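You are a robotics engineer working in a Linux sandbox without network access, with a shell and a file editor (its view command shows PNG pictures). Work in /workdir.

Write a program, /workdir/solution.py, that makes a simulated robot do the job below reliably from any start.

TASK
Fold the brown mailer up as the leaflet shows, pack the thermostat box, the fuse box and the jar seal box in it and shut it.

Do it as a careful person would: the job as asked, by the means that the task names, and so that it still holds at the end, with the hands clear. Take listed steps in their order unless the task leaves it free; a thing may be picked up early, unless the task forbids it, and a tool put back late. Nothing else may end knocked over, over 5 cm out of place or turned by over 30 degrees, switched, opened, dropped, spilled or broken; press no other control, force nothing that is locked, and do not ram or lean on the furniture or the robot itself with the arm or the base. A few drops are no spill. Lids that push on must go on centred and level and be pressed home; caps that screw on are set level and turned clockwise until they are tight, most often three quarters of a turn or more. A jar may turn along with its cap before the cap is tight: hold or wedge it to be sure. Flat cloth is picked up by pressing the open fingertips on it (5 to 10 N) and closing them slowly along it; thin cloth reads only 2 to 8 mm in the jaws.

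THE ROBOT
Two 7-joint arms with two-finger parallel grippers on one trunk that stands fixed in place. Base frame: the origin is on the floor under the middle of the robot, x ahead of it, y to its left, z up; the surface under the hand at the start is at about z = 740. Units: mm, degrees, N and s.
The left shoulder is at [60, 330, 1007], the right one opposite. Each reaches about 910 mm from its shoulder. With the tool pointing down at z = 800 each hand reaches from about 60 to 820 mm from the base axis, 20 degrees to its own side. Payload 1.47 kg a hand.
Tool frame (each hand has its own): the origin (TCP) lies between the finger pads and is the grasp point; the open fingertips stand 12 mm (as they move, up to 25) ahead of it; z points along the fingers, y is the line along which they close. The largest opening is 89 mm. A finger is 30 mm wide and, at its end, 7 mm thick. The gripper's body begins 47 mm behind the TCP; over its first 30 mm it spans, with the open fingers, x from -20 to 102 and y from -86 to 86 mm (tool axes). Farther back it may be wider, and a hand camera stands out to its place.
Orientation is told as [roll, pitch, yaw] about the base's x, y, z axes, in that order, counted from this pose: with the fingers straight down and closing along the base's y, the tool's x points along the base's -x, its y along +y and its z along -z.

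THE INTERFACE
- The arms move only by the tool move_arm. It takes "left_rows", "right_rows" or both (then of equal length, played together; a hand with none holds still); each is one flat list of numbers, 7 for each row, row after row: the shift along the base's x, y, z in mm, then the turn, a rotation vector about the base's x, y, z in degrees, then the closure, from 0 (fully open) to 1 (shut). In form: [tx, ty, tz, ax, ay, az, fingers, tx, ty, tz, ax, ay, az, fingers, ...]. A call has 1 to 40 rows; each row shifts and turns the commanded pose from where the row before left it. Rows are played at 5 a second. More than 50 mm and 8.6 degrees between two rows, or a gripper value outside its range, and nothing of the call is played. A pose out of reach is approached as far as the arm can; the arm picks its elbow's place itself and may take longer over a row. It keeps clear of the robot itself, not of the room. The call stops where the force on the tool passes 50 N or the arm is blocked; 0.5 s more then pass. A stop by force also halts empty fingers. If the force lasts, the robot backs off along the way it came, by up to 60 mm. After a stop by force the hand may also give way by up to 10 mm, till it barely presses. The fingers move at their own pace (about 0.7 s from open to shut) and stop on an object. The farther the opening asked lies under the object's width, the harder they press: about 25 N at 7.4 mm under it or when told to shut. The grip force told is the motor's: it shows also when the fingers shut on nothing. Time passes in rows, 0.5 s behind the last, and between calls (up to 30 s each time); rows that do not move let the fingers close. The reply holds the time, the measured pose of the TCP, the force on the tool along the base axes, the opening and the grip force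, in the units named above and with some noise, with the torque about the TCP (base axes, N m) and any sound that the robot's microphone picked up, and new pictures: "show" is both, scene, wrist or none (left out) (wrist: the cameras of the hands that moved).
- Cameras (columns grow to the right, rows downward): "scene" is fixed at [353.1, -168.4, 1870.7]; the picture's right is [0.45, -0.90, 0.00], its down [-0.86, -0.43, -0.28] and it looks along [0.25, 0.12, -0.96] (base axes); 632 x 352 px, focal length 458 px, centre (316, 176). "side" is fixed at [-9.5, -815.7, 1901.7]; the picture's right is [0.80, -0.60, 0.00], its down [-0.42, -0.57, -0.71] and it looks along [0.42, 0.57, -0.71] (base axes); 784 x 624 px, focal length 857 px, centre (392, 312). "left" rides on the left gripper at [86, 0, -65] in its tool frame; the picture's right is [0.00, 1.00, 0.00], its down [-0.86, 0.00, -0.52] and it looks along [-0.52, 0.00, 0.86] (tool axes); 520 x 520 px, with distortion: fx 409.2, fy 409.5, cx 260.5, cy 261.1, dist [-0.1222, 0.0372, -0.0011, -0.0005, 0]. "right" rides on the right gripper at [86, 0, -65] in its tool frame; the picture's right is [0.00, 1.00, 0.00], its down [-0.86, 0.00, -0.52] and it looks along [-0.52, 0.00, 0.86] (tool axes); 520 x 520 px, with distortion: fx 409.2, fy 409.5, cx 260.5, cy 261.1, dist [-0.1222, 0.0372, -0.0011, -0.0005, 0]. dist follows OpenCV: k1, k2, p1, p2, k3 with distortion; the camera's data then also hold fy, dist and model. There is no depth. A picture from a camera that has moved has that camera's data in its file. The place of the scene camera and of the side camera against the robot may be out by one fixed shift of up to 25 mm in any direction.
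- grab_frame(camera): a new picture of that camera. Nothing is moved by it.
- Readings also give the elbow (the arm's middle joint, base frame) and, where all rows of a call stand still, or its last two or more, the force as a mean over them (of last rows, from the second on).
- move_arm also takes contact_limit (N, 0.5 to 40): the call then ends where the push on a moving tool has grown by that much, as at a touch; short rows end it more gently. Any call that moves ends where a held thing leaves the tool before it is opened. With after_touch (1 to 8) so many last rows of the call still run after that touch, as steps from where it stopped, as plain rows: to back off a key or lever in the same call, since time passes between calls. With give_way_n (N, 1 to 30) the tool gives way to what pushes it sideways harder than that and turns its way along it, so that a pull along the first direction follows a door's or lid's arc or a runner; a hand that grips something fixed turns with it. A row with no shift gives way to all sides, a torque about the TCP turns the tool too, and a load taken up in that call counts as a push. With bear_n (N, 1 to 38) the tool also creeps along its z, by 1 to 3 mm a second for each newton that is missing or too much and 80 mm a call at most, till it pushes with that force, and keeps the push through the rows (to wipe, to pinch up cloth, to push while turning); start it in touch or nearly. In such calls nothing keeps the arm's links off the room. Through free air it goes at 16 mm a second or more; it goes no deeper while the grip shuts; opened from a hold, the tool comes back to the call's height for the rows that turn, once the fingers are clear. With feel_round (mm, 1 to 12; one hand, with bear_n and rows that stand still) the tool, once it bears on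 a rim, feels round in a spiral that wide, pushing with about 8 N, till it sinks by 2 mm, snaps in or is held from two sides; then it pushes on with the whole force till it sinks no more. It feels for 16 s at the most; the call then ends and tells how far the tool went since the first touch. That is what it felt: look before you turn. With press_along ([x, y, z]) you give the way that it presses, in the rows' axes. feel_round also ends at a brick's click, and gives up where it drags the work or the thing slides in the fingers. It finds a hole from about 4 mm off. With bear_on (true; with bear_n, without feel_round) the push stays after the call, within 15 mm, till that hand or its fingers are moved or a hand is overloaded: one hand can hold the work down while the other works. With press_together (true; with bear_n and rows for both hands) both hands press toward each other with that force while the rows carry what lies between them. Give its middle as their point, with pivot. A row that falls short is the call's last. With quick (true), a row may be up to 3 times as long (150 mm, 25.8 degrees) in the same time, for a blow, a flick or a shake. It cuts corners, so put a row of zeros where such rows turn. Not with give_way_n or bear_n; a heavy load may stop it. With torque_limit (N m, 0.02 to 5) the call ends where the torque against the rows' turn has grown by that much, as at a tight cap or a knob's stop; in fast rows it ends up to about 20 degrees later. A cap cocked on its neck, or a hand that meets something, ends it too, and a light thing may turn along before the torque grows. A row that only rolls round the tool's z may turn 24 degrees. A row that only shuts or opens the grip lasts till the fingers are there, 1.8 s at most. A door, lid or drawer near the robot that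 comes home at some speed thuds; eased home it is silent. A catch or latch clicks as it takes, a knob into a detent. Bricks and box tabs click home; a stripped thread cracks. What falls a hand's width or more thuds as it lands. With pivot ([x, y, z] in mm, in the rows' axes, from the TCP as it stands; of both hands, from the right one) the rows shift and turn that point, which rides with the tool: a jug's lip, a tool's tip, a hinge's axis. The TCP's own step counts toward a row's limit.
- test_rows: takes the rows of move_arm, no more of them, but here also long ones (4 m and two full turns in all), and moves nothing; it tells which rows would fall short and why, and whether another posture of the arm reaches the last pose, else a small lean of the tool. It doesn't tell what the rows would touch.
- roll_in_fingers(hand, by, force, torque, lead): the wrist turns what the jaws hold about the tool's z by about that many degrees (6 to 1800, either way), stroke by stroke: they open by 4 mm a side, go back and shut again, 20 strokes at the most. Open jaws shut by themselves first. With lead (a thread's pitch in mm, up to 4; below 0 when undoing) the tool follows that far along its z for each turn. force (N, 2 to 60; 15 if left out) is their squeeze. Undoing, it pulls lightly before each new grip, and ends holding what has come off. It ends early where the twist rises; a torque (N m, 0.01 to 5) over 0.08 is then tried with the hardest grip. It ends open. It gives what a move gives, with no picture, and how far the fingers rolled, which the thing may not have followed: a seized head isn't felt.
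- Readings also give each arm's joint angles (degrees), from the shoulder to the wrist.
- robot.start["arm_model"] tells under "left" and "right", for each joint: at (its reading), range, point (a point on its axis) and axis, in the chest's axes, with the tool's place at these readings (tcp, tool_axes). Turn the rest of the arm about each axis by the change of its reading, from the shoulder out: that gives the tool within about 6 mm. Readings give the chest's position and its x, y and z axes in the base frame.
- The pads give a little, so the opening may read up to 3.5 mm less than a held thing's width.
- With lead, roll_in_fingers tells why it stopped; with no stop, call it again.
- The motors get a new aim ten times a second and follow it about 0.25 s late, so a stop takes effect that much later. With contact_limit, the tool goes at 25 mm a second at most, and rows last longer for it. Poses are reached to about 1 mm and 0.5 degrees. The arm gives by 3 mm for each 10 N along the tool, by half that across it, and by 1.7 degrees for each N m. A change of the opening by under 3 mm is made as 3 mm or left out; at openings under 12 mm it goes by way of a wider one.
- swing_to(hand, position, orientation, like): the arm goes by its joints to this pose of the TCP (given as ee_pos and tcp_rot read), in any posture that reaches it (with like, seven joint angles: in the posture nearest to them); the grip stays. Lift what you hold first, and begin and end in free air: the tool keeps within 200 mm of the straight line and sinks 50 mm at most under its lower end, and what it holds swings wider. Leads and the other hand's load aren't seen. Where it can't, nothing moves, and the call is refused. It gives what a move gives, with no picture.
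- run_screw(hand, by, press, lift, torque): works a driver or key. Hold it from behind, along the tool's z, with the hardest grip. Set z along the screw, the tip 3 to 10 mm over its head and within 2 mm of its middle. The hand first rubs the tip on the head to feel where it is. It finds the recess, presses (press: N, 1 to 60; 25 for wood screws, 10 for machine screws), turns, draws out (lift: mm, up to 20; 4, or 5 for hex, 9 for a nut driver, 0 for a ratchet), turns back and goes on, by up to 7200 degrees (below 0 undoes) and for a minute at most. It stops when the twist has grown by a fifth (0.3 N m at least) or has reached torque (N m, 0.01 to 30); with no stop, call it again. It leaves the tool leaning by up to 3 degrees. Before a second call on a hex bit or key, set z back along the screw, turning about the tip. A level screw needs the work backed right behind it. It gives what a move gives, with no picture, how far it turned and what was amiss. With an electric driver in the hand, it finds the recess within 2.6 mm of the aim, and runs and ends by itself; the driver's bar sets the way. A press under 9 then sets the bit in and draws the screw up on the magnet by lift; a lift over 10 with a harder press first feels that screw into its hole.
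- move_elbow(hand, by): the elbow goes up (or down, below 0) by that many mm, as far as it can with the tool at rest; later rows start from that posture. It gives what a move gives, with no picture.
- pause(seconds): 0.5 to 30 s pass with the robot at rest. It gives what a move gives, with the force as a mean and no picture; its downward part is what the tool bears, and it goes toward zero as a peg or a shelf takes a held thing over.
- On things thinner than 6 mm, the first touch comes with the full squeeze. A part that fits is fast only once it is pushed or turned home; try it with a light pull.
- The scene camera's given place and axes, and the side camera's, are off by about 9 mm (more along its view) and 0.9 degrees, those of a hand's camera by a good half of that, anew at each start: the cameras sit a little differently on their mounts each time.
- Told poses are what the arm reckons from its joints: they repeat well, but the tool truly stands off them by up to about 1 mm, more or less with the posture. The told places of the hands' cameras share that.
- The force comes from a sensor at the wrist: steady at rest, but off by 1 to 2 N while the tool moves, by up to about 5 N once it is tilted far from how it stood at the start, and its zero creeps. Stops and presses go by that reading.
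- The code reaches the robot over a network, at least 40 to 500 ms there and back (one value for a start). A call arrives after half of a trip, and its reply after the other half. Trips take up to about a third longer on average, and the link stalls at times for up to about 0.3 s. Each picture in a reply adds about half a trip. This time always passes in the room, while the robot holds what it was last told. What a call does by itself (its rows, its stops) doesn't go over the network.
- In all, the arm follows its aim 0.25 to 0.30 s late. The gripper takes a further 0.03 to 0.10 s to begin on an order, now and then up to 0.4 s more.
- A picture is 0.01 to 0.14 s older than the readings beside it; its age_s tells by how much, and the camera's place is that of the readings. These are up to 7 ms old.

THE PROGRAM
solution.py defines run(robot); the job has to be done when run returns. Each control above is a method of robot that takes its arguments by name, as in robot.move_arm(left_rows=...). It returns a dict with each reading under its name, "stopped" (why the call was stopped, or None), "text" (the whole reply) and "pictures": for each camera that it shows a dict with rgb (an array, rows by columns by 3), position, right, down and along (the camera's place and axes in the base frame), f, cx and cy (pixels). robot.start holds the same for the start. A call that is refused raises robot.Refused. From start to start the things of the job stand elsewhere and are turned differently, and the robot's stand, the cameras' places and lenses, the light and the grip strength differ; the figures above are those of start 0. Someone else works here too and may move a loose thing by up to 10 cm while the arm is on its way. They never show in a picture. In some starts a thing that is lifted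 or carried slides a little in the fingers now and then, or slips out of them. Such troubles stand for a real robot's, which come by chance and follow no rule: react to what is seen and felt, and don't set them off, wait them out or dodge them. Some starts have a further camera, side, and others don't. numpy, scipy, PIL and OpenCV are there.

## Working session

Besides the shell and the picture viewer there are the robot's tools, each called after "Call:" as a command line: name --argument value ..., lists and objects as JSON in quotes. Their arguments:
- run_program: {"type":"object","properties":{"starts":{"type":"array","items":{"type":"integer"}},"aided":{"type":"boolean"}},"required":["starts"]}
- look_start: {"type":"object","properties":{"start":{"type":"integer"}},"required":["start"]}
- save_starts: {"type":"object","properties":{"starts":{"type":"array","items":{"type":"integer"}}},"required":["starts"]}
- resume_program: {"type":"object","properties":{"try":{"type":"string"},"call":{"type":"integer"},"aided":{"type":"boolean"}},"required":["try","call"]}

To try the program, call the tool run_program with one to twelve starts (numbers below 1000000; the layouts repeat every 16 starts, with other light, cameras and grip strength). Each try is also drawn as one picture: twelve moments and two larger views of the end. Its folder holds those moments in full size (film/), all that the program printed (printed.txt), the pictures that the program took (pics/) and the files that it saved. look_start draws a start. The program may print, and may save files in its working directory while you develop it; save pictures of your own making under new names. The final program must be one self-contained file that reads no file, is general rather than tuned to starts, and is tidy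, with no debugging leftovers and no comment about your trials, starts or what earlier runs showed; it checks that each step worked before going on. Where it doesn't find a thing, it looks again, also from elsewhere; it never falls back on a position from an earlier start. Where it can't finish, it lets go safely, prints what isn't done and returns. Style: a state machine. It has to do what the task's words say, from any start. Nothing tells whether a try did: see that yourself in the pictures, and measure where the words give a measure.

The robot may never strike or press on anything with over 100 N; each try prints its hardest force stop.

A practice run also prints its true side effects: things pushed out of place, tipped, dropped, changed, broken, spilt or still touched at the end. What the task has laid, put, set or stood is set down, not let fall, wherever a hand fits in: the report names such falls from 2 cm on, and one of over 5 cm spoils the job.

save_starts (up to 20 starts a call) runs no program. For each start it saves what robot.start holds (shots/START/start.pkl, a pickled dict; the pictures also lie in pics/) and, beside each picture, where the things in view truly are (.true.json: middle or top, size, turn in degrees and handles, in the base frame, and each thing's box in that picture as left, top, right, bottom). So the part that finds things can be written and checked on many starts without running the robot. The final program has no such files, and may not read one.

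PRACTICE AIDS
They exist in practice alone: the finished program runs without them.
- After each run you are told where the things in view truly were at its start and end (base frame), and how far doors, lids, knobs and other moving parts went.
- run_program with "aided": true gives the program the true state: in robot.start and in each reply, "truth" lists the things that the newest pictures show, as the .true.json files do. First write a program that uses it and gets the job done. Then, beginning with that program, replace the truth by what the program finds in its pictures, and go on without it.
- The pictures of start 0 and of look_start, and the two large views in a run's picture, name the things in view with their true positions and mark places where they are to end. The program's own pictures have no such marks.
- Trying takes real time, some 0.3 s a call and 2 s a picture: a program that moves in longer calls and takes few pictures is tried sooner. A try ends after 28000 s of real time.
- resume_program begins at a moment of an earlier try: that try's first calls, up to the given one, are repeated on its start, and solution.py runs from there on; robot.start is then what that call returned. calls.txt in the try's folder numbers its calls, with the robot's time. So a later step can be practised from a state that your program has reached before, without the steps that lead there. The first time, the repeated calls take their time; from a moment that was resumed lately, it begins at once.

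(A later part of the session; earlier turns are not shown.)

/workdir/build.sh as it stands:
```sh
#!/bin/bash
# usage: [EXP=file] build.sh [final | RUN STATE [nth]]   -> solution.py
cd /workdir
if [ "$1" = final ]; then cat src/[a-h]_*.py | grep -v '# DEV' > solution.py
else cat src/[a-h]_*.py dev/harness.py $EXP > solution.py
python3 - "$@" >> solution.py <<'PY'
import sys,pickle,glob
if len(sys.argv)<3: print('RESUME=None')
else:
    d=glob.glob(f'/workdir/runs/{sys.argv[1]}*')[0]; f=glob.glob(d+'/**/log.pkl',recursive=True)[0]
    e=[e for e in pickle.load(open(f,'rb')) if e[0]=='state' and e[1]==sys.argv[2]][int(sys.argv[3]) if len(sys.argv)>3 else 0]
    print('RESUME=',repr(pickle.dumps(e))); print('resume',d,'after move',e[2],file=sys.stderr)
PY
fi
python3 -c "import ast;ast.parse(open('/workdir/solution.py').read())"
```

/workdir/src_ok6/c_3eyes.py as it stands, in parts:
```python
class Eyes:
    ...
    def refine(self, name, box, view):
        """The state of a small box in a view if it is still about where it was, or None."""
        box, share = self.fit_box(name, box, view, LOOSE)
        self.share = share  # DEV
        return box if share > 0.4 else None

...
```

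```bash
cd /workdir && cat src/d_job.py src/g_lid.py
```

```text
# ---------------------------------------------------------------------------------- shared moves

def along(stops, at):
    """Interpolate a table whose first column rises."""
    stops = np.array(stops, float)
    return [np.interp(at, stops[:, 0], column) for column in stops.T[1:]]


def require(condition, complaint):
    if not condition:
        raise StepFailed(complaint)


BLANK_RIM = np.vstack(MAILER.placed({'x': 0, 'y': 0, 'z': 0, 'heading': 0})[0])
WALLED_RIM = BLANK_RIM[np.abs(BLANK_RIM[:, 0]) < 52]
EAR_ROOM = np.vstack([WALLED_RIM, prism(rectangle(50, 160, -195, -125), 0, 0, 10.0)[0]])
TRAY_RIM = prism([(-52, -96), (52, -122), (52, 122), (-52, 96)], 0, 0, 10.0)[0]


class Moves:
    """What all steps need: to look, to hold the mailer and to slide it over the table."""

    def __init__(self, robot):
        self.rig = Rig(robot)
        self.left, self.right = self.rig.left, self.rig.right
        self.eyes = Eyes(self.rig)
        self.holding = {}

    def other(self, hand):
        return self.right if hand is self.left else self.left

    def park(self, hand):
        frame = self.rig.frame
        tip = frame.from_base(vec(420, hand.side * 540, TABLE + 250))
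        hand.visit(Pose(tip, frame.axes.T @ upright(180 + 90 * hand.side), FULL_GAP), 230)

    def look(self, *hands, unsure=()):
        """Look at the mailer from its sides with these hands, and from farther off if need be."""
        for distance, lean in ((400, 65), (500, 40)):
            for hand in hands:
                out = 96 if hand is self.left else -112
                hand.visit(looking_at(vec(25, 0, 50), upright(out, out, lean), distance), 130)
            if self.eyes.locate(*hands, unsure=unsure):
                return
        raise StepFailed('the mailer was not recognised')

    def approach(self, hand, pose, height):
        """Go to a pose near the mailer, and go after it if it has been moved meanwhile."""
        for _ in range(3):
            hand.travel(pose, height)
            require(self.eyes.locate(hand), 'the mailer is not where it was')
            if np.linalg.norm(hand.pose.tip - pose.tip) < 6:
                return hand.move(pose)
            hand.move(drawn_back(hand.pose, 50))
            self.look(hand)
        raise StepFailed('the mailer keeps moving')

    def pinch(self, hand, pose, layers=1):
        """Shut the fingers at a pose, and make sure that they hold so many layers of card."""
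        def got_it():
            return abs(hand.opening - 3.1 * layers) < 1.5 + 0.8 * layers

        hand.move(pose._replace(gap=0.0), step=4, hold=3)
        if not got_it():
            self.note('late pinch', hand)  # DEV
            hand.wait(1.0)
        self.note('pinch', hand)  # DEV
        require(got_it(), f'the {hand.name} hand has not got the card')

    def release(self, hand, gap=36.0, by=45.0):
        hand.move(hand.pose._replace(gap=gap), hold=1)
        hand.move(drawn_back(hand.pose, by))

    def let_go(self, hand):
        """Let go of the wall that a hand holds, if any, and make room on its side."""
        wall = self.holding.pop(hand, None)
        if wall:
            self.release(hand)
            hand.shift(vec(-40, hand.side * 140, 40))

    def hold_front_wall(self, hand):
        """Pinch the front wall from the front and set it upright."""
        def grip(fold, gap=0.0):
            axes = turn(W, -hand.side * 22) @ upright(180 + 90 * hand.side, 180, 90)
            return Pose(panel_point('front', {'front': fold}, -79, hand.side * 30),
                        panel_pose('front', {'front': fold})[0] @ axes, gap)

        if self.holding.get(hand) == 'front':
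            return
        fold = np.clip(self.eyes.fold('front'), 70, 90)
        self.approach(hand, drawn_back(grip(fold, 46.0), 55), 85)
        hand.move(grip(fold, 46.0), step=12)
        self.pinch(hand, grip(fold))
        hand.move(*[grip(angle) for angle in np.linspace(fold, 89, 4)[1:]], hold=1)
        self.holding[hand] = 'front'
        self.eyes.state['front'] = 88.0

    def hold_side_wall(self, hand):
        if self.holding.get(hand) == 'side':
            return
        self.let_go(hand)
        grip = Pose(vec(-6, hand.side * 89.6, 45), upright(180, 180, 40), 36.0)
        self.approach(hand, drawn_back(grip, 60), 0)
        hand.move(grip, step=12)
        self.pinch(hand, grip, 3)
        self.holding[hand] = 'side'

    def hand_over(self, hand):
        """Have this hand, and it alone, hold the front wall."""
        self.let_go(self.other(hand))
        self.hold_front_wall(hand)

    def clear_place(self, x, y, heading, rim, margin, setback):
        """The nearest place, to the left or a little nearer the robot, at which a rim keeps off the board.

        The mailer's middle stays that far behind the table's edge at least.
        """
        places = [(max(x - nearer, self.eyes.edge + setback), y + aside)
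                  for aside in range(0, 400, 5) for nearer in range(0, 40, 5)]
        for place in sorted(places, key=lambda place: place[1] - place[0]):
            if distance_to(self.eyes.board, Frame(*place, TABLE, heading).to_base(rim)).min() >= margin:
                return (*place, heading)
        raise StepFailed('there is no room for the mailer')

    def edge_place(self):
        """Where the front wall stands out over the table's edge."""
        return self.clear_place(0, 200, 12, BLANK_RIM, 15, 67)

    def creasing_place(self):
        return self.clear_place(555, 205, 20, BLANK_RIM, 32, 66)

    def right_ear_place(self):
        return self.clear_place(555, 205, 3, EAR_ROOM, 18, 42)

    def folding_place(self):
        return self.clear_place(555, 205, 15, WALLED_RIM, 32, 42)

    def packing_place(self):
        return self.clear_place(570, 115, 3, TRAY_RIM, 28, 62)

    def way_of_mailer(self, hand, x, y, heading, step):
        """The poses of a hand that takes the mailer along to a place."""
        frame = self.rig.frame
        spin, goal = wrap(heading - frame.heading), frame.from_base(vec(x, y, TABLE))
        count = int(np.ceil(max(np.linalg.norm(goal) / step, 3.5 * abs(spin) / step, 1)))
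        return [shifted(turned(hand.pose, W, k * spin), k * goal) for k in np.linspace(0, 1, count + 1)[1:]]

    def lies_at(self, x, y, heading, within=7.0):
        frame = self.rig.frame
        return (np.hypot(*(frame.origin[:2] - (x, y))) < within
                and abs(wrap(frame.heading - heading)) < within / 2)

    def carry(self, hand, x, y, heading):
        """Slide the mailer over the table by the wall that the hand holds."""
        if not self.lies_at(x, y, heading):
            hand.move(*self.way_of_mailer(hand, x, y, heading, 12), hold=1)
            self.rig.frame = Frame(x, y, TABLE, heading)
        require(hand.opening > 1.2, f'the wall has slipped out of the {hand.name} hand')

    def drag(self, hand, x, y, heading):
        """Slide the flat blank with the open fingertips pressed on it, first clear of the board."""
        self.approach(hand, Pose(vec(15, 145, 25), upright(180), FULL_GAP), 100)
        require(hand.touch(-30 * W, 3.0, step=2.5), 'the card is not under the fingers')
        hand.bear(-W, 18.0, hold=5)
        frame = self.rig.frame
        for place in ((frame.origin[0], max(y, frame.origin[1]), frame.heading), (x, y, heading)):
            if not self.lies_at(*place):
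                hand.bear(-W, 18.0, *self.way_of_mailer(hand, *place, 8), hold=2)
                lag = (hand.pose.tip - hand.measured.tip) * (U + V)
                hand.bear(-W, 18.0, shifted(hand.pose, lag), hold=2)
                self.rig.frame = Frame(*place[:2], TABLE, place[2])
        hand.lift_off(60 * W)

    def pin(self, hand):
        """Press the card under the shut fingertips on the table and keep it so."""
        hand.tare()
        require(hand.touch(-30 * W, 4.0, step=2.5), 'the card is not under the fingers')
        for _ in range(2):
            hand.bear(-W, 22.0, hold=4)
            hand.shift(0.7 * hand.force * (U + V), step=2.0)
        hand.bear(-W, 22.0, hold=4, bear_on=True)
        self.note('pin', hand)  # DEV


# ---------------------------------------------------------------------------------- the lid

def on_lid(fold, behind, lean, gap):
    """The pose with the rear finger's tip on the lid, so far behind the tuck flap's hinge."""
    point = panel_point('lid', {'back': 90, 'lid': fold}, 202.5 - behind, 0, -CARD / 2)
    return pad_on(point, upright(90, 180, lean), gap, -U)


class Closing(Moves):
    """Bend the lid's flaps and lead them into the tray."""

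    def lid_folds(self, **others):
        return {'back': self.eyes.fold('back'), 'lid': self.eyes.fold('lid'), **others}

    def crease_tuck(self, hand):
        """Pinch the end of the tuck flap and roll it round its hinge."""
        def grip(fold, gap=0.0):
            folds = self.lid_folds(tuck=fold)
            axes = turn(W, hand.side * 72) @ upright(180 + 90 * hand.side, 0, 90)
            return Pose(panel_point('tuck', folds, 228, hand.side * 56), panel_pose('tuck', folds)[0] @ axes, gap)

        first = self.eyes.fold('tuck')
        hand.travel(drawn_back(grip(first, 46.0), 60), 190)
        hand.move(grip(first, 46.0), step=12)
        self.pinch(hand, grip(first))
        hand.move(*[grip(fold) for fold in np.linspace(first, 125, 21)], hold=2)
        hand.move(*[grip(fold) for fold in np.arange(117, 70, -7.5)], hold=1)
        self.release(hand, 24.0, 95.0)
        self.eyes.state['tuck'] = 66.0

    def fold_wing(self, hand):
        """Sweep a wing round its hinge with the shut fingers, then squeeze it to the lid."""
        folds = self.lid_folds()
        axes = turn(V, 90 - folds['back'] - folds['lid']) @ upright(hand.side * 90, hand.side * 90, 75)

        def at(inward, outward, gap):
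            return pad_on(panel_point('lid', folds, 161, hand.side * (81 + outward), inward), axes, gap, U)

        sweep = (-12, 34), (10, 30), (26, 19), (32, 3), (30, -12), (22, -26)
        hand.travel(at(-34, 85, 0.0), 130)
        hand.move(at(-34, 34, 0.0), step=15)
        hand.move(*[at(*place, 0.0) for place in sweep], step=7, hold=1)
        hand.move(at(30, 0, 0.0), at(28, 32, 0.0), at(28, 32, 56.0), step=12, hold=2)
        hand.move(at(30, 0, 56.0), at(28, -24, 56.0), step=7)
        hand.move(at(9, -24, 10.5), step=4, hold=3)
        self.note('wing squeezed', hand)  # DEV
        hand.move(at(26, -24, 50.0), step=6, hold=1)
        hand.move(at(26, 8, 50.0), at(20, 70, 50.0), step=15)
        self.eyes.state['wing', hand.side] = 88.0

    def lead_lid_in(self, hand):
        """Take the lid and the bent tuck flap between the fingertips and lead the flap in."""
        def wedge(lid):
            lean = min(lid, np.interp(lid, [steepest, 66], [min(steepest, 48), 22]))
            halves = np.radians([lid - lean, 53 - lid + lean])
            depth = 31 * np.cos(halves[1])
            gap = np.sum(depth * np.tan(halves) + CARD / 2 / np.cos(halves))
            return on_lid(lid, depth / np.cos(halves[0]), lean, gap)

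        first = min(self.eyes.fold('lid') + self.eyes.fold('back') - 90, 58)
        steepest = max(first, 10)
        squeezed = on_lid(first, 27, min(first, 48), 14.0)
        wide = drawn_back(squeezed._replace(gap=54.0), -5)
        self.approach(hand, drawn_back(wide, 68), 230)
        hand.tare()
        hand.move(wide, step=6, hold=2)
        self.note('tuck entered', hand)  # DEV
        require(np.linalg.norm(hand.force) > 0.8, 'the tuck flap was not felt')
        hand.move(squeezed, step=4, hold=3)
        self.note('tuck squeezed', hand)  # DEV
        require(hand.opening < 22, 'the tuck flap does not fold')
        hand.move(on_lid(first, 24, min(first, 48), 30.0), wedge(first), step=4, hold=2)
        hand.move(*[wedge(lid) for lid in np.linspace(first, 66, 25)[1:]], hold=1)
        self.note('66', hand, True)  # DEV
        hand.move(*[on_lid(67, 40, lean, gap) for lean, gap in ((16, 46), (8, 54), (0, 64))], hold=1)
        hand.move(*[on_lid(lid, 40, 0, 64.0) for lid in np.linspace(67, 98, 11)], step=5, hold=2)
        self.note('led in', hand, True)  # DEV
        hand.lift_off(55 * W)
        self.eyes.state.update({'lid': 80.0, 'tuck': 95.0})

    def press_lid(self, hand):
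        """Press the lid home with the shut fingers, and feel that it goes all the way down."""
        self.approach(hand, Pose(vec(-28, 0, 112), upright(90), 0.0), 112)
        hand.tare()
        require(hand.touch(-64 * W, 5.0, step=3.0), 'the lid is not under the fingers')
        hand.bear(-W, 12.0, hold=5)
        self.note('lid pressed', hand, True)  # DEV
        height = hand.measured.tip[2]
        hand.lift_off(60 * W)
        require(height < 61.5, 'the lid does not go down')
        self.eyes.state.update({'lid': 90.0, 'tuck': 90.0})
```

```bash
cd /workdir && cat src/e_fold.py; cat dev/harness.py | head -90
```

```text
# ---------------------------------------------------------------------------------- the tray

UPRIGHT = 72.0

# The back wall's fold, the lid's that goes with it and the wing's that keeps the hand clear of the
# rest. The hand turns the wall over by the lid first, and then presses it down.
BACK_ARC = [(0, 0, 42), (30, 4, 35), (60, 6, 22), (88, 7, -4), (105, 6, -14), (120, 4, -23), (133, 1, -34),
            (143, -5, -41), (153, -14, -42)]

# Where the inner finger's tip goes to raise a straight side wall or a curled one, and then to
# roll it in: v, w, lean, opening.
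RAISE_STRAIGHT = [(196, 22, 50, 0), (188, 47, 50, 0), (166, 76, 50, 0), (139, 93, 50, 0), (112, 102, 50, 0),
                  (86, 102, 50, 0), (70, 96, 45, 0), (63, 90, 33, 58)]
RAISE_CURLED = [(150, 80, 50, 70), (100, 80, 45, 70), (66, 79, 35, 66)]
ROLL_IN = [(55, 76, 26, 60), (51, 62, 24, 58), (52, 49, 19, 50), (58, 38, 10, 42), (67, 29, 2, 33),
           (78, 26, 0, 22)]

# The folds of a side wall's outer half, top and inner half: flat, raised, curled and home.
SIDE_PARTS = 'outer', 'top', 'inner'
SIDE_FOLDS = [(0, 0, 0), (25, 0, 0), (47, 0, 0), (49, 30, 3), (51, 57, 37), (90, 94, 85)]


def round_wall(side, v, w, lean, gap):
    """The pose of a hand that reaches round a side wall, by the tip of its inner finger.

    The more upright it is, the farther it leans to the front to keep its camera off the lid.
    """
    axes = turn(U, -side * lean) @ upright(180, 180, np.interp(lean, [26, 45], [30, 20]))
    return drawn_back(pad_on(vec(0, side * v, w), axes, gap, side * V), 5)


class Folding(Moves):
    """Set the tray up. Card springs back, so each crease is bent well past where it is to stay."""

    def crease_front_wall(self, hand):
        """Get under the front wall beyond the table's edge and push it over with shut fingers."""
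        def push(angle):
            reach = 58.7 if angle < 50 else np.interp(angle, [50, 90], [41.7, 45.0])
            point = panel_point('front', {'front': angle}, -49 - reach, -25, -CARD / 2)
            return back_on(point, upright(90, 180, 40), U, 17 if angle < 50 else 0)

        below = shifted(push(0), -10 * W)
        hand.travel(shifted(below, vec(-25, 0, 50)), 120)
        hand.move(shifted(below, -25 * U), below, step=8)
        hand.tare()
        hand.move(*[push(angle) for angle in np.arange(0, 151, 5.0)], hold=2)
        for _ in range(8):
            u, _, w = hand.measured.tip
            missing = azimuth((u + 49, w - CARD / 2)) - 30.5
            self.note(f'front {153 - missing:.0f}', hand)  # DEV
            if missing < 2 or np.linalg.norm(hand.force) > 30:
                break
            hand.shift(vec(0.45, 0, -0.9) * min(missing, 5), step=1.5, hold=2)
        hand.move(*[push(angle) for angle in np.arange(140, 59, -10.0)])
        hand.shift(vec(-15, 0, 60))
        self.eyes.state.update({'front': 86.0, ('front ear', LEFT): -18.0, ('front ear', RIGHT): -18.0})

    def get_under(self, hand, holder, rim, angle, *way):
        """Have the holder tilt the mailer about its far rim while a finger goes under its near one.

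        If the wall has slid in the holder's fingers, the holder does not come all the way down again.
        """
        level = holder.pose
        for _ in range(3):
            holder.move(turned(level, U, hand.side * angle, vec(0, -hand.side * rim, 0)), step=3, hold=1)
            self.note('tilted', hand, True)  # DEV
            hand.move(*way, step=7)
            holder.move(level, step=3, hold=2)
            self.note('level', holder)  # DEV
            require(holder.opening > 1.2, f'the wall has slipped out of the {holder.name} hand')
            if holder.measured.tip[2] < level.tip[2] + 3.5:
                return
            hand.move(way[0], step=7)
            holder.set_gap(14.0)
            self.pinch(holder, level)
        raise StepFailed(f'the wall keeps sliding in the {holder.name} hand')

    def scoop_wing(self, hand, holder):
        """Get a finger under the left wing, raise it and pinch it."""
        wing, lying = ('wing', LEFT), self.eyes.fold('back') < 12
        axes, shift = panel_pose('lid', {} if lying else self.eyes.state)
        tool = panel_pose(wing, {wing: 42})[0] @ upright(180, 90, 90)

        def at(point, gap=50.0):
            return pad_on(axes @ point + shift, axes @ tool, gap, axes @ -V)

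        if lying:
            hand.travel(at(vec(132, 146, 25)), 100)
            self.get_under(hand, holder, 93, 8, at(vec(132, 140, 8)), at(vec(132, 104, 8)))
        else:
            hand.travel(at(vec(132, 146, 0)), 100)
            hand.move(at(vec(132, 140, -4)), at(vec(132, 104, -4)), step=6)
        under = panel_point(wing, {wing: 42}, 132, 95, -CARD / 2)
        hand.move(at(under), at(under, 14.0), step=4)
        self.pinch(hand, at(panel_point(wing, {wing: 42}, 132, 95), 0.0))

    def crease_back_wall(self, hand, holder):
        """Lead the back wall over by the lid's wing, and press it down toward the bottom."""
        def grip(wall):
            lid, flap = along(BACK_ARC, wall)
            folds = {'back': wall, 'lid': lid, ('wing', LEFT): flap}
            axes = panel_pose(('wing', LEFT), folds)[0] @ upright(180, 90, 90)
            return Pose(panel_point(('wing', LEFT), folds, 132, 95), axes, 0.0)

        def arc(first, last, off=(0.0, 0.0, 0.0)):
            return [shifted(grip(wall), off) for wall in np.linspace(first, last, int(abs(last - first) / 4) + 2)[1:]]

        hand.tare()
        self.scoop_wing(hand, holder)
        # The lid is to come over the front wall: the holder makes way and pins the blank's far end
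        # at one point, about which it can turn after the leading hand.
        self.let_go(holder)
        holder.travel(Pose(vec(0, -185, 28), upright(-90, -90, 38), 0.0), 90)
        self.pin(holder)
        hand.move(*arc(self.eyes.fold('back'), 90), hold=1)
        self.note('90', hand)  # DEV
        require(hand.opening > 1.2, 'the wing has slipped out of the fingers')
        hand.move(*arc(90, 140, vec(-2, 0, -2)), *arc(140, 152, vec(-5, 0, -5)), hold=2)
        for _ in range(10):
            self.note('back', hand)  # DEV
            if hand.measured.tip[2] < 38 or np.linalg.norm(hand.force) > 35:
                break
            hand.shift(vec(-1.5, 0, -3.5), step=1.5, hold=2)
        self.note('back pressed', hand, True)  # DEV
        hand.move(*arc(152, 124, -4 * U), *[pose._replace(gap=44.0) for pose in arc(120, 92)], hold=1)
        hand.move(drawn_back(hand.pose, 70))
        holder.lift_off(70 * W)
        self.eyes.state.update({'back': 92.0, 'lid': 0.0, ('wing', LEFT): -18.0, ('back ear', LEFT): -35.0})

    def fold_ear(self, hand, end):
        """Sweep an ear round its hinge with one finger and squeeze it to its wall."""
        way = 1 if end == 'back' else -1
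        out = hand.side * (112 if end == 'back' else 90)
        axes = upright(out, out, 58)

        def at(inward, outward, gap=50.0):
            corner = vec(way * (49 - inward), hand.side * (90 + outward), 0)
            tip = pad_on(corner - 15 * axes[:, 0], axes, gap, way * U).tip
            return Pose(vec(*tip[:2], 20), axes, gap)

        cos, sin = cos_sin(min(self.eyes.fold((end + ' ear', hand.side)), -10))
        first = 46 * sin - 27
        hand.travel(at(first, 58), 20 if hand.pose.tip[2] < 40 else 90)
        hand.move(at(first, 46 * cos - 19), step=15)
        hand.move(at(-14, 27), at(6, 21), at(17, 11), at(21, 0), step=7, hold=4)
        bent = hand.force
        hand.move(at(21, -24), step=7)
        hand.move(at(11, -24, 20.0 if end == 'back' else 13.0), step=4, hold=3)
        hand.move(at(21, -24), step=6, hold=1)
        hand.move(at(21, 8), at(10, 64), step=15, hold=4)
        print('   ear', end, bent - hand.force)  # DEV
        require(hand.side * (bent - hand.force)[1] > 0.4, f'the {end} ear was not felt')
        self.eyes.state[end + ' ear', hand.side] = 85.0

    def right_back_wall(self, hand):
        """Nudge the lid from behind, so that the back wall stands upright and its ears lie level."""
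        def behind(u, v=55):
            return Pose(vec(u, hand.side * v, 110), upright(hand.side * 60, hand.side * 60, 55), 0.0)

        hand.travel(behind(102, 160), 110)
        hand.move(behind(102), behind(85))
        hand.move(behind(41), step=10, hold=2)
        self.note('nudge', hand, True)  # DEV
        hand.move(behind(90), step=10)
        hand.move(behind(98, 160))
        self.note('nudged', hand, True)  # DEV
        self.eyes.state['back'] = 90.0

    def roll_side_wall(self, hand, holder):
        """Raise a side wall and roll its inner half in over the ears."""
        side = hand.side
        if self.eyes.fold(('top', side)) > 45:
            raising = [round_wall(side, *key) for key in RAISE_CURLED]
            hand.travel(raising[0], 110)
        else:
            raising = [round_wall(side, *key) for key in RAISE_STRAIGHT]
            hand.travel(shifted(raising[0], vec(0, side * 40, 15)), 110)
            rim, angle = (94, 11) if self.eyes.fold(('outer', -side)) > 45 else (215, 8)
            self.get_under(hand, holder, rim, angle, shifted(raising[0], side * 30 * V), raising[0])
        hand.move(*raising[1:], *[round_wall(side, *key) for key in ROLL_IN], step=6, hold=1)

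    def lock_side_wall(self, hand):
        """Squeeze a rolled side wall and press it down till its tab clicks into the bottom."""
        side = hand.side
        shut, pivot = round_wall(side, 90, 26, 0, 0), vec(0, side * 95, 26)
        for _ in range(3):
            if hand.pose.tip[2] > 50:
                hand.travel(drawn_back(shut._replace(gap=30.0), 55), 90)
                hand.move(shut._replace(gap=30.0), step=12)
            hand.move(shut, step=4, hold=3)
            for _ in range(3):
                # Rolling the jaws lifts the inner half, so that its tab slides on over the bottom.
                hand.move(turned(shut, U, -side * 10, pivot), step=3, hold=2)
                hand.move(turned(shut, U, side * 5, pivot), step=3, hold=2)
                self.note('rolled', hand, True)  # DEV
                if hand.opening < 12.5:
                    break
            require(6 < hand.opening < 12.5, 'the inner wall does not lie against the outer one')
            self.release(hand, 30.0, 55.0)
            hand.move(Pose(vec(-4, side * 87, 76), shut.axes, 0.0), hold=2)
            self.note('released', hand, True)  # DEV
            hand.tare()
            require(hand.touch(-20 * W, 3.0), 'the side wall does not stand')
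            self.note('touched', hand, True)  # DEV
            hand.bear(-W, 26.0, hold=8)
            self.note('pressed', hand, True)  # DEV
            hand.lift_off(40 * W)
            self.note('lifted', hand, True)  # DEV
            if self.rig.clicked:
                self.eyes.state.update({(part, side): 90.0 for part in SIDE_PARTS + ('front ear', 'back ear')})
                return
        raise StepFailed('the side wall does not click home')


# ================================================================= DEV ONLY
import pickle
VERBOSE=False
np.set_printoptions(precision=1, suppress=True, linewidth=220)
SHORT={'front wall':'F','back wall':'B','right front ear':'eRF','left front ear':'eLF','right back ear':'eRB','left back ear':'eLB','right outer wall':'RO','right wall top':'RT','right inner wall':'RI','left outer wall':'LO','left wall top':'LT','left inner wall':'LI','lid':'LID','tuck flap':'TK','right lid wing':'wR','left lid wing':'wL'}
KEY={'TK':'tuck','F':'front','B':'back','LID':'lid','eRF':('front ear',-1),'eLF':('front ear',1),'eRB':('back ear',-1),'eLB':('back ear',1),'RO':('outer',-1),'RT':('top',-1),'RI':('inner',-1),'LO':('outer',1),'LT':('top',1),'LI':('inner',1),'wR':('wing',-1),'wL':('wing',1)}
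class Spy:
    def __init__(s,robot): s.r=robot; s.T={}; s.fresh={}; s.calls=0; s.pics=0; s.log=[]; s.take(robot.start)
    def __getattr__(s,k): return getattr(s.r,k)
    def take(s,r):
        for t in r.get('truth') or []: s.T[t['name']]=s.fresh[t['name']]=t
    def grab_frame(s,camera):
        r=s.r.grab_frame(camera=camera); s.take(r); s.pics+=1; s.calls+=1; return r
    def swing_to(s,**k):
        s.calls+=1; r=s.r.swing_to(**k); h=k['hand']; print('    SWING',h,f"t={r['time_s']:.0f}",np.array(k['like']),'->',np.array(r[h+'_joint angles']),np.array(r[h+'_ee_pos'])-k['position'],r['stopped'])
        s.log.append(('move',s.calls,h,r[h+'_joint angles'],r[h+'_elbow'],r[h+'_ee_pos'],0)); return r
    def test_rows(s,**k):
        s.calls+=1; return s.r.test_rows(**k)
    def move_arm(s,**k):
        s.fresh={}; s.calls+=1; r=s.r.move_arm(**k)
        s.log+=[('move',s.calls,n,r[n+'_joint angles'],r[n+'_elbow'],r[n+'_ee_pos'],len(k[n+'_rows'])//7) for n in('left','right') if n+'_rows' in k]
        if 'out of reach' in r['text']:
            h=[n for n in('left','right') if n+'_rows' in k][0]
            print(f'    REACH #{s.calls}',*[l[:260] for l in r['text'].split('\n') if 'reach' in l],np.array(r[h+'_ee_pos']),np.array(r[h+'_joint angles']))
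        return r
    def folds(s): return {SHORT[n[13:]]:t['now'] for n,t in s.fresh.items() if n[13:] in SHORT and 'now' in t}
def _note(self,tag,hand=None,show=False):
    r=self.rig.reply; snd=self.rig.sounds[self.heard:]; self.heard=len(self.rig.sounds); spy=self.rig.robot
    if tag.startswith('STATE'): spy.log.append(('state',tag[6:],spy.calls,dict(self.eyes.state),dict(self.eyes.table),self.eyes.edge,self.eyes.board and tuple(self.eyes.board),{h.name:w for h,w in self.holding.items()},set(self.packed))); dump(spy)
    print(f"{tag} t={r['time_s']:.0f} #{spy.calls}",*([hand.name[0],hand.measured.tip,'F',hand.force,'gap',hand.opening] if hand else []),snd or '')
    if show and spy.T:
        [spy.grab_frame(c) for c in (show if isinstance(show,tuple) else ('scene',))]; m=spy.fresh.get('brown mailer')
        print('      true',m and (m['centre'],m['yaw']+90),' '.join(f'{k}={v:.0f}' for k,v in sorted(spy.folds().items()) if abs(v)>2),{n[13:]:t['centre'][2]-740 for n,t in spy.fresh.items() if 'inner' in n} if tag=='tilted' else '')
Moves.note=_note; Moves.heard=0
def dump(spy): pickle.dump(spy.log,open('log.pkl','wb'))
_view,_follow,_spot,_refine,_calibrate=Eyes.view,Eyes.follow,Eyes.spot,Eyes.refine,Eyes.calibrate
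def view(self,camera):
    v=_view(self,camera); v.index=self.rig.robot.pics; self.rig.robot.log.append(('view',v.index,camera,np.packbits(v.hidden))); return v
def report(self,tag):
    spy=self.rig.robot; s=self.state; m=spy.fresh.get('brown mailer'); tf=spy.folds()
    place=np.array([s['x'],s['y'],s['heading']])
    err='' if not m else np.array([s['x']-m['centre'][0],s['y']-m['centre'][1],wrap(s['heading']-m['yaw']-90)])
    fo=' '.join(f"{k}={s.get(n,0):.0f}"+(f"/{tf[k]:.0f}" if k in tf and abs(tf[k]-s.get(n,0))>3.5 else '') for k,n in KEY.items() if (k in tf and abs(tf[k]-s.get(n,0))>3.5) or (n in self.asked))
    print('   ',tag,place,'err',err,f'{self.share:.2f}',fo)
def follow(self,sights,unsure=()):
    f=self.rig.frame; spy=self.rig.robot; self.asked={n for g in unsure for n in g[0]}
    spy.log.append(('follow',[v.index for v,_ in sights],{**self.state,'x':f.origin[0],'y':f.origin[1],'heading':f.heading},unsure,dict(spy.fresh),dict(self.table)))
    ok=_follow(self,sights,unsure); report(self,f"{'see' if ok else 'LOST'} p{sights[0][0].index} "+''.join(v.camera[0] for v,_ in sights)); return ok
def calibrate(self,views):
    _calibrate(self,views); self.share=0; self.asked={}; report(self,'calib'); print('    edge',round(self.edge,1),self.board and np.array([*self.board.middle[:2],*self.board[1:]]))
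def item(f):
    def g(self,name,*a):
        b=f(self,name,*a); t=self.rig.robot.fresh.get(name)
        self.rig.robot.log.append((f.__name__,name,a[-1].index,dict(a[0]) if len(a)>1 else dict(self.state),t,dict(self.table)))
        print('   ',f.__name__,name,f'p{a[-1].index}',b and np.array([b[k] for k in('x','y','z','heading')]),f'{self.share:.2f}',b and t and np.array([b['x']-t['centre'][0],b['y']-t['centre'][1],wrap(b['heading']-t['yaw'],180)])); return b
    return g
Eyes.view,Eyes.follow,Eyes.spot,Eyes.refine,Eyes.calibrate=view,follow,item(_spot),item(_refine),calibrate
def run(robot):
    spy=Spy(robot); job=Job(spy); state='survey'
    if RESUME:
        _,state,spy.calls,job.eyes.state,job.eyes.table,job.eyes.edge,board,holding,job.packed=pickle.loads(RESUME)
        job.eyes.board=board and Patch(*board); job.eyes.keep(job.eyes.state); job.holding={getattr(job,h):w for h,w in holding.items()}
        for h in job.holding: h.gap=0.; h.take_measured_pose()
    import io,contextlib,traceback
    out=io.StringIO()
    try:
        with contextlib.redirect_stdout(out): job.run(state)
    except Exception: out.write('CRASH '+traceback.format_exc()[-900:])
    dump(spy); open('full.txt','w').write(out.getvalue())
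    lines=out.getvalue().split('\n')
    print('\n'.join(l[:200] for l in lines if l and (VERBOSE or re.match(r'[a-z ]+: |Not done|The mailer|CRASH|  File|\w+Error|    (REACH|LOST)',l))))
```

```bash
cd /workdir && sed -i 's/return box if share > 0.4 else None/return box if share > 0.35 else None/' src/c_3eyes.py && ./build.sh
```

```text
(no output)
```

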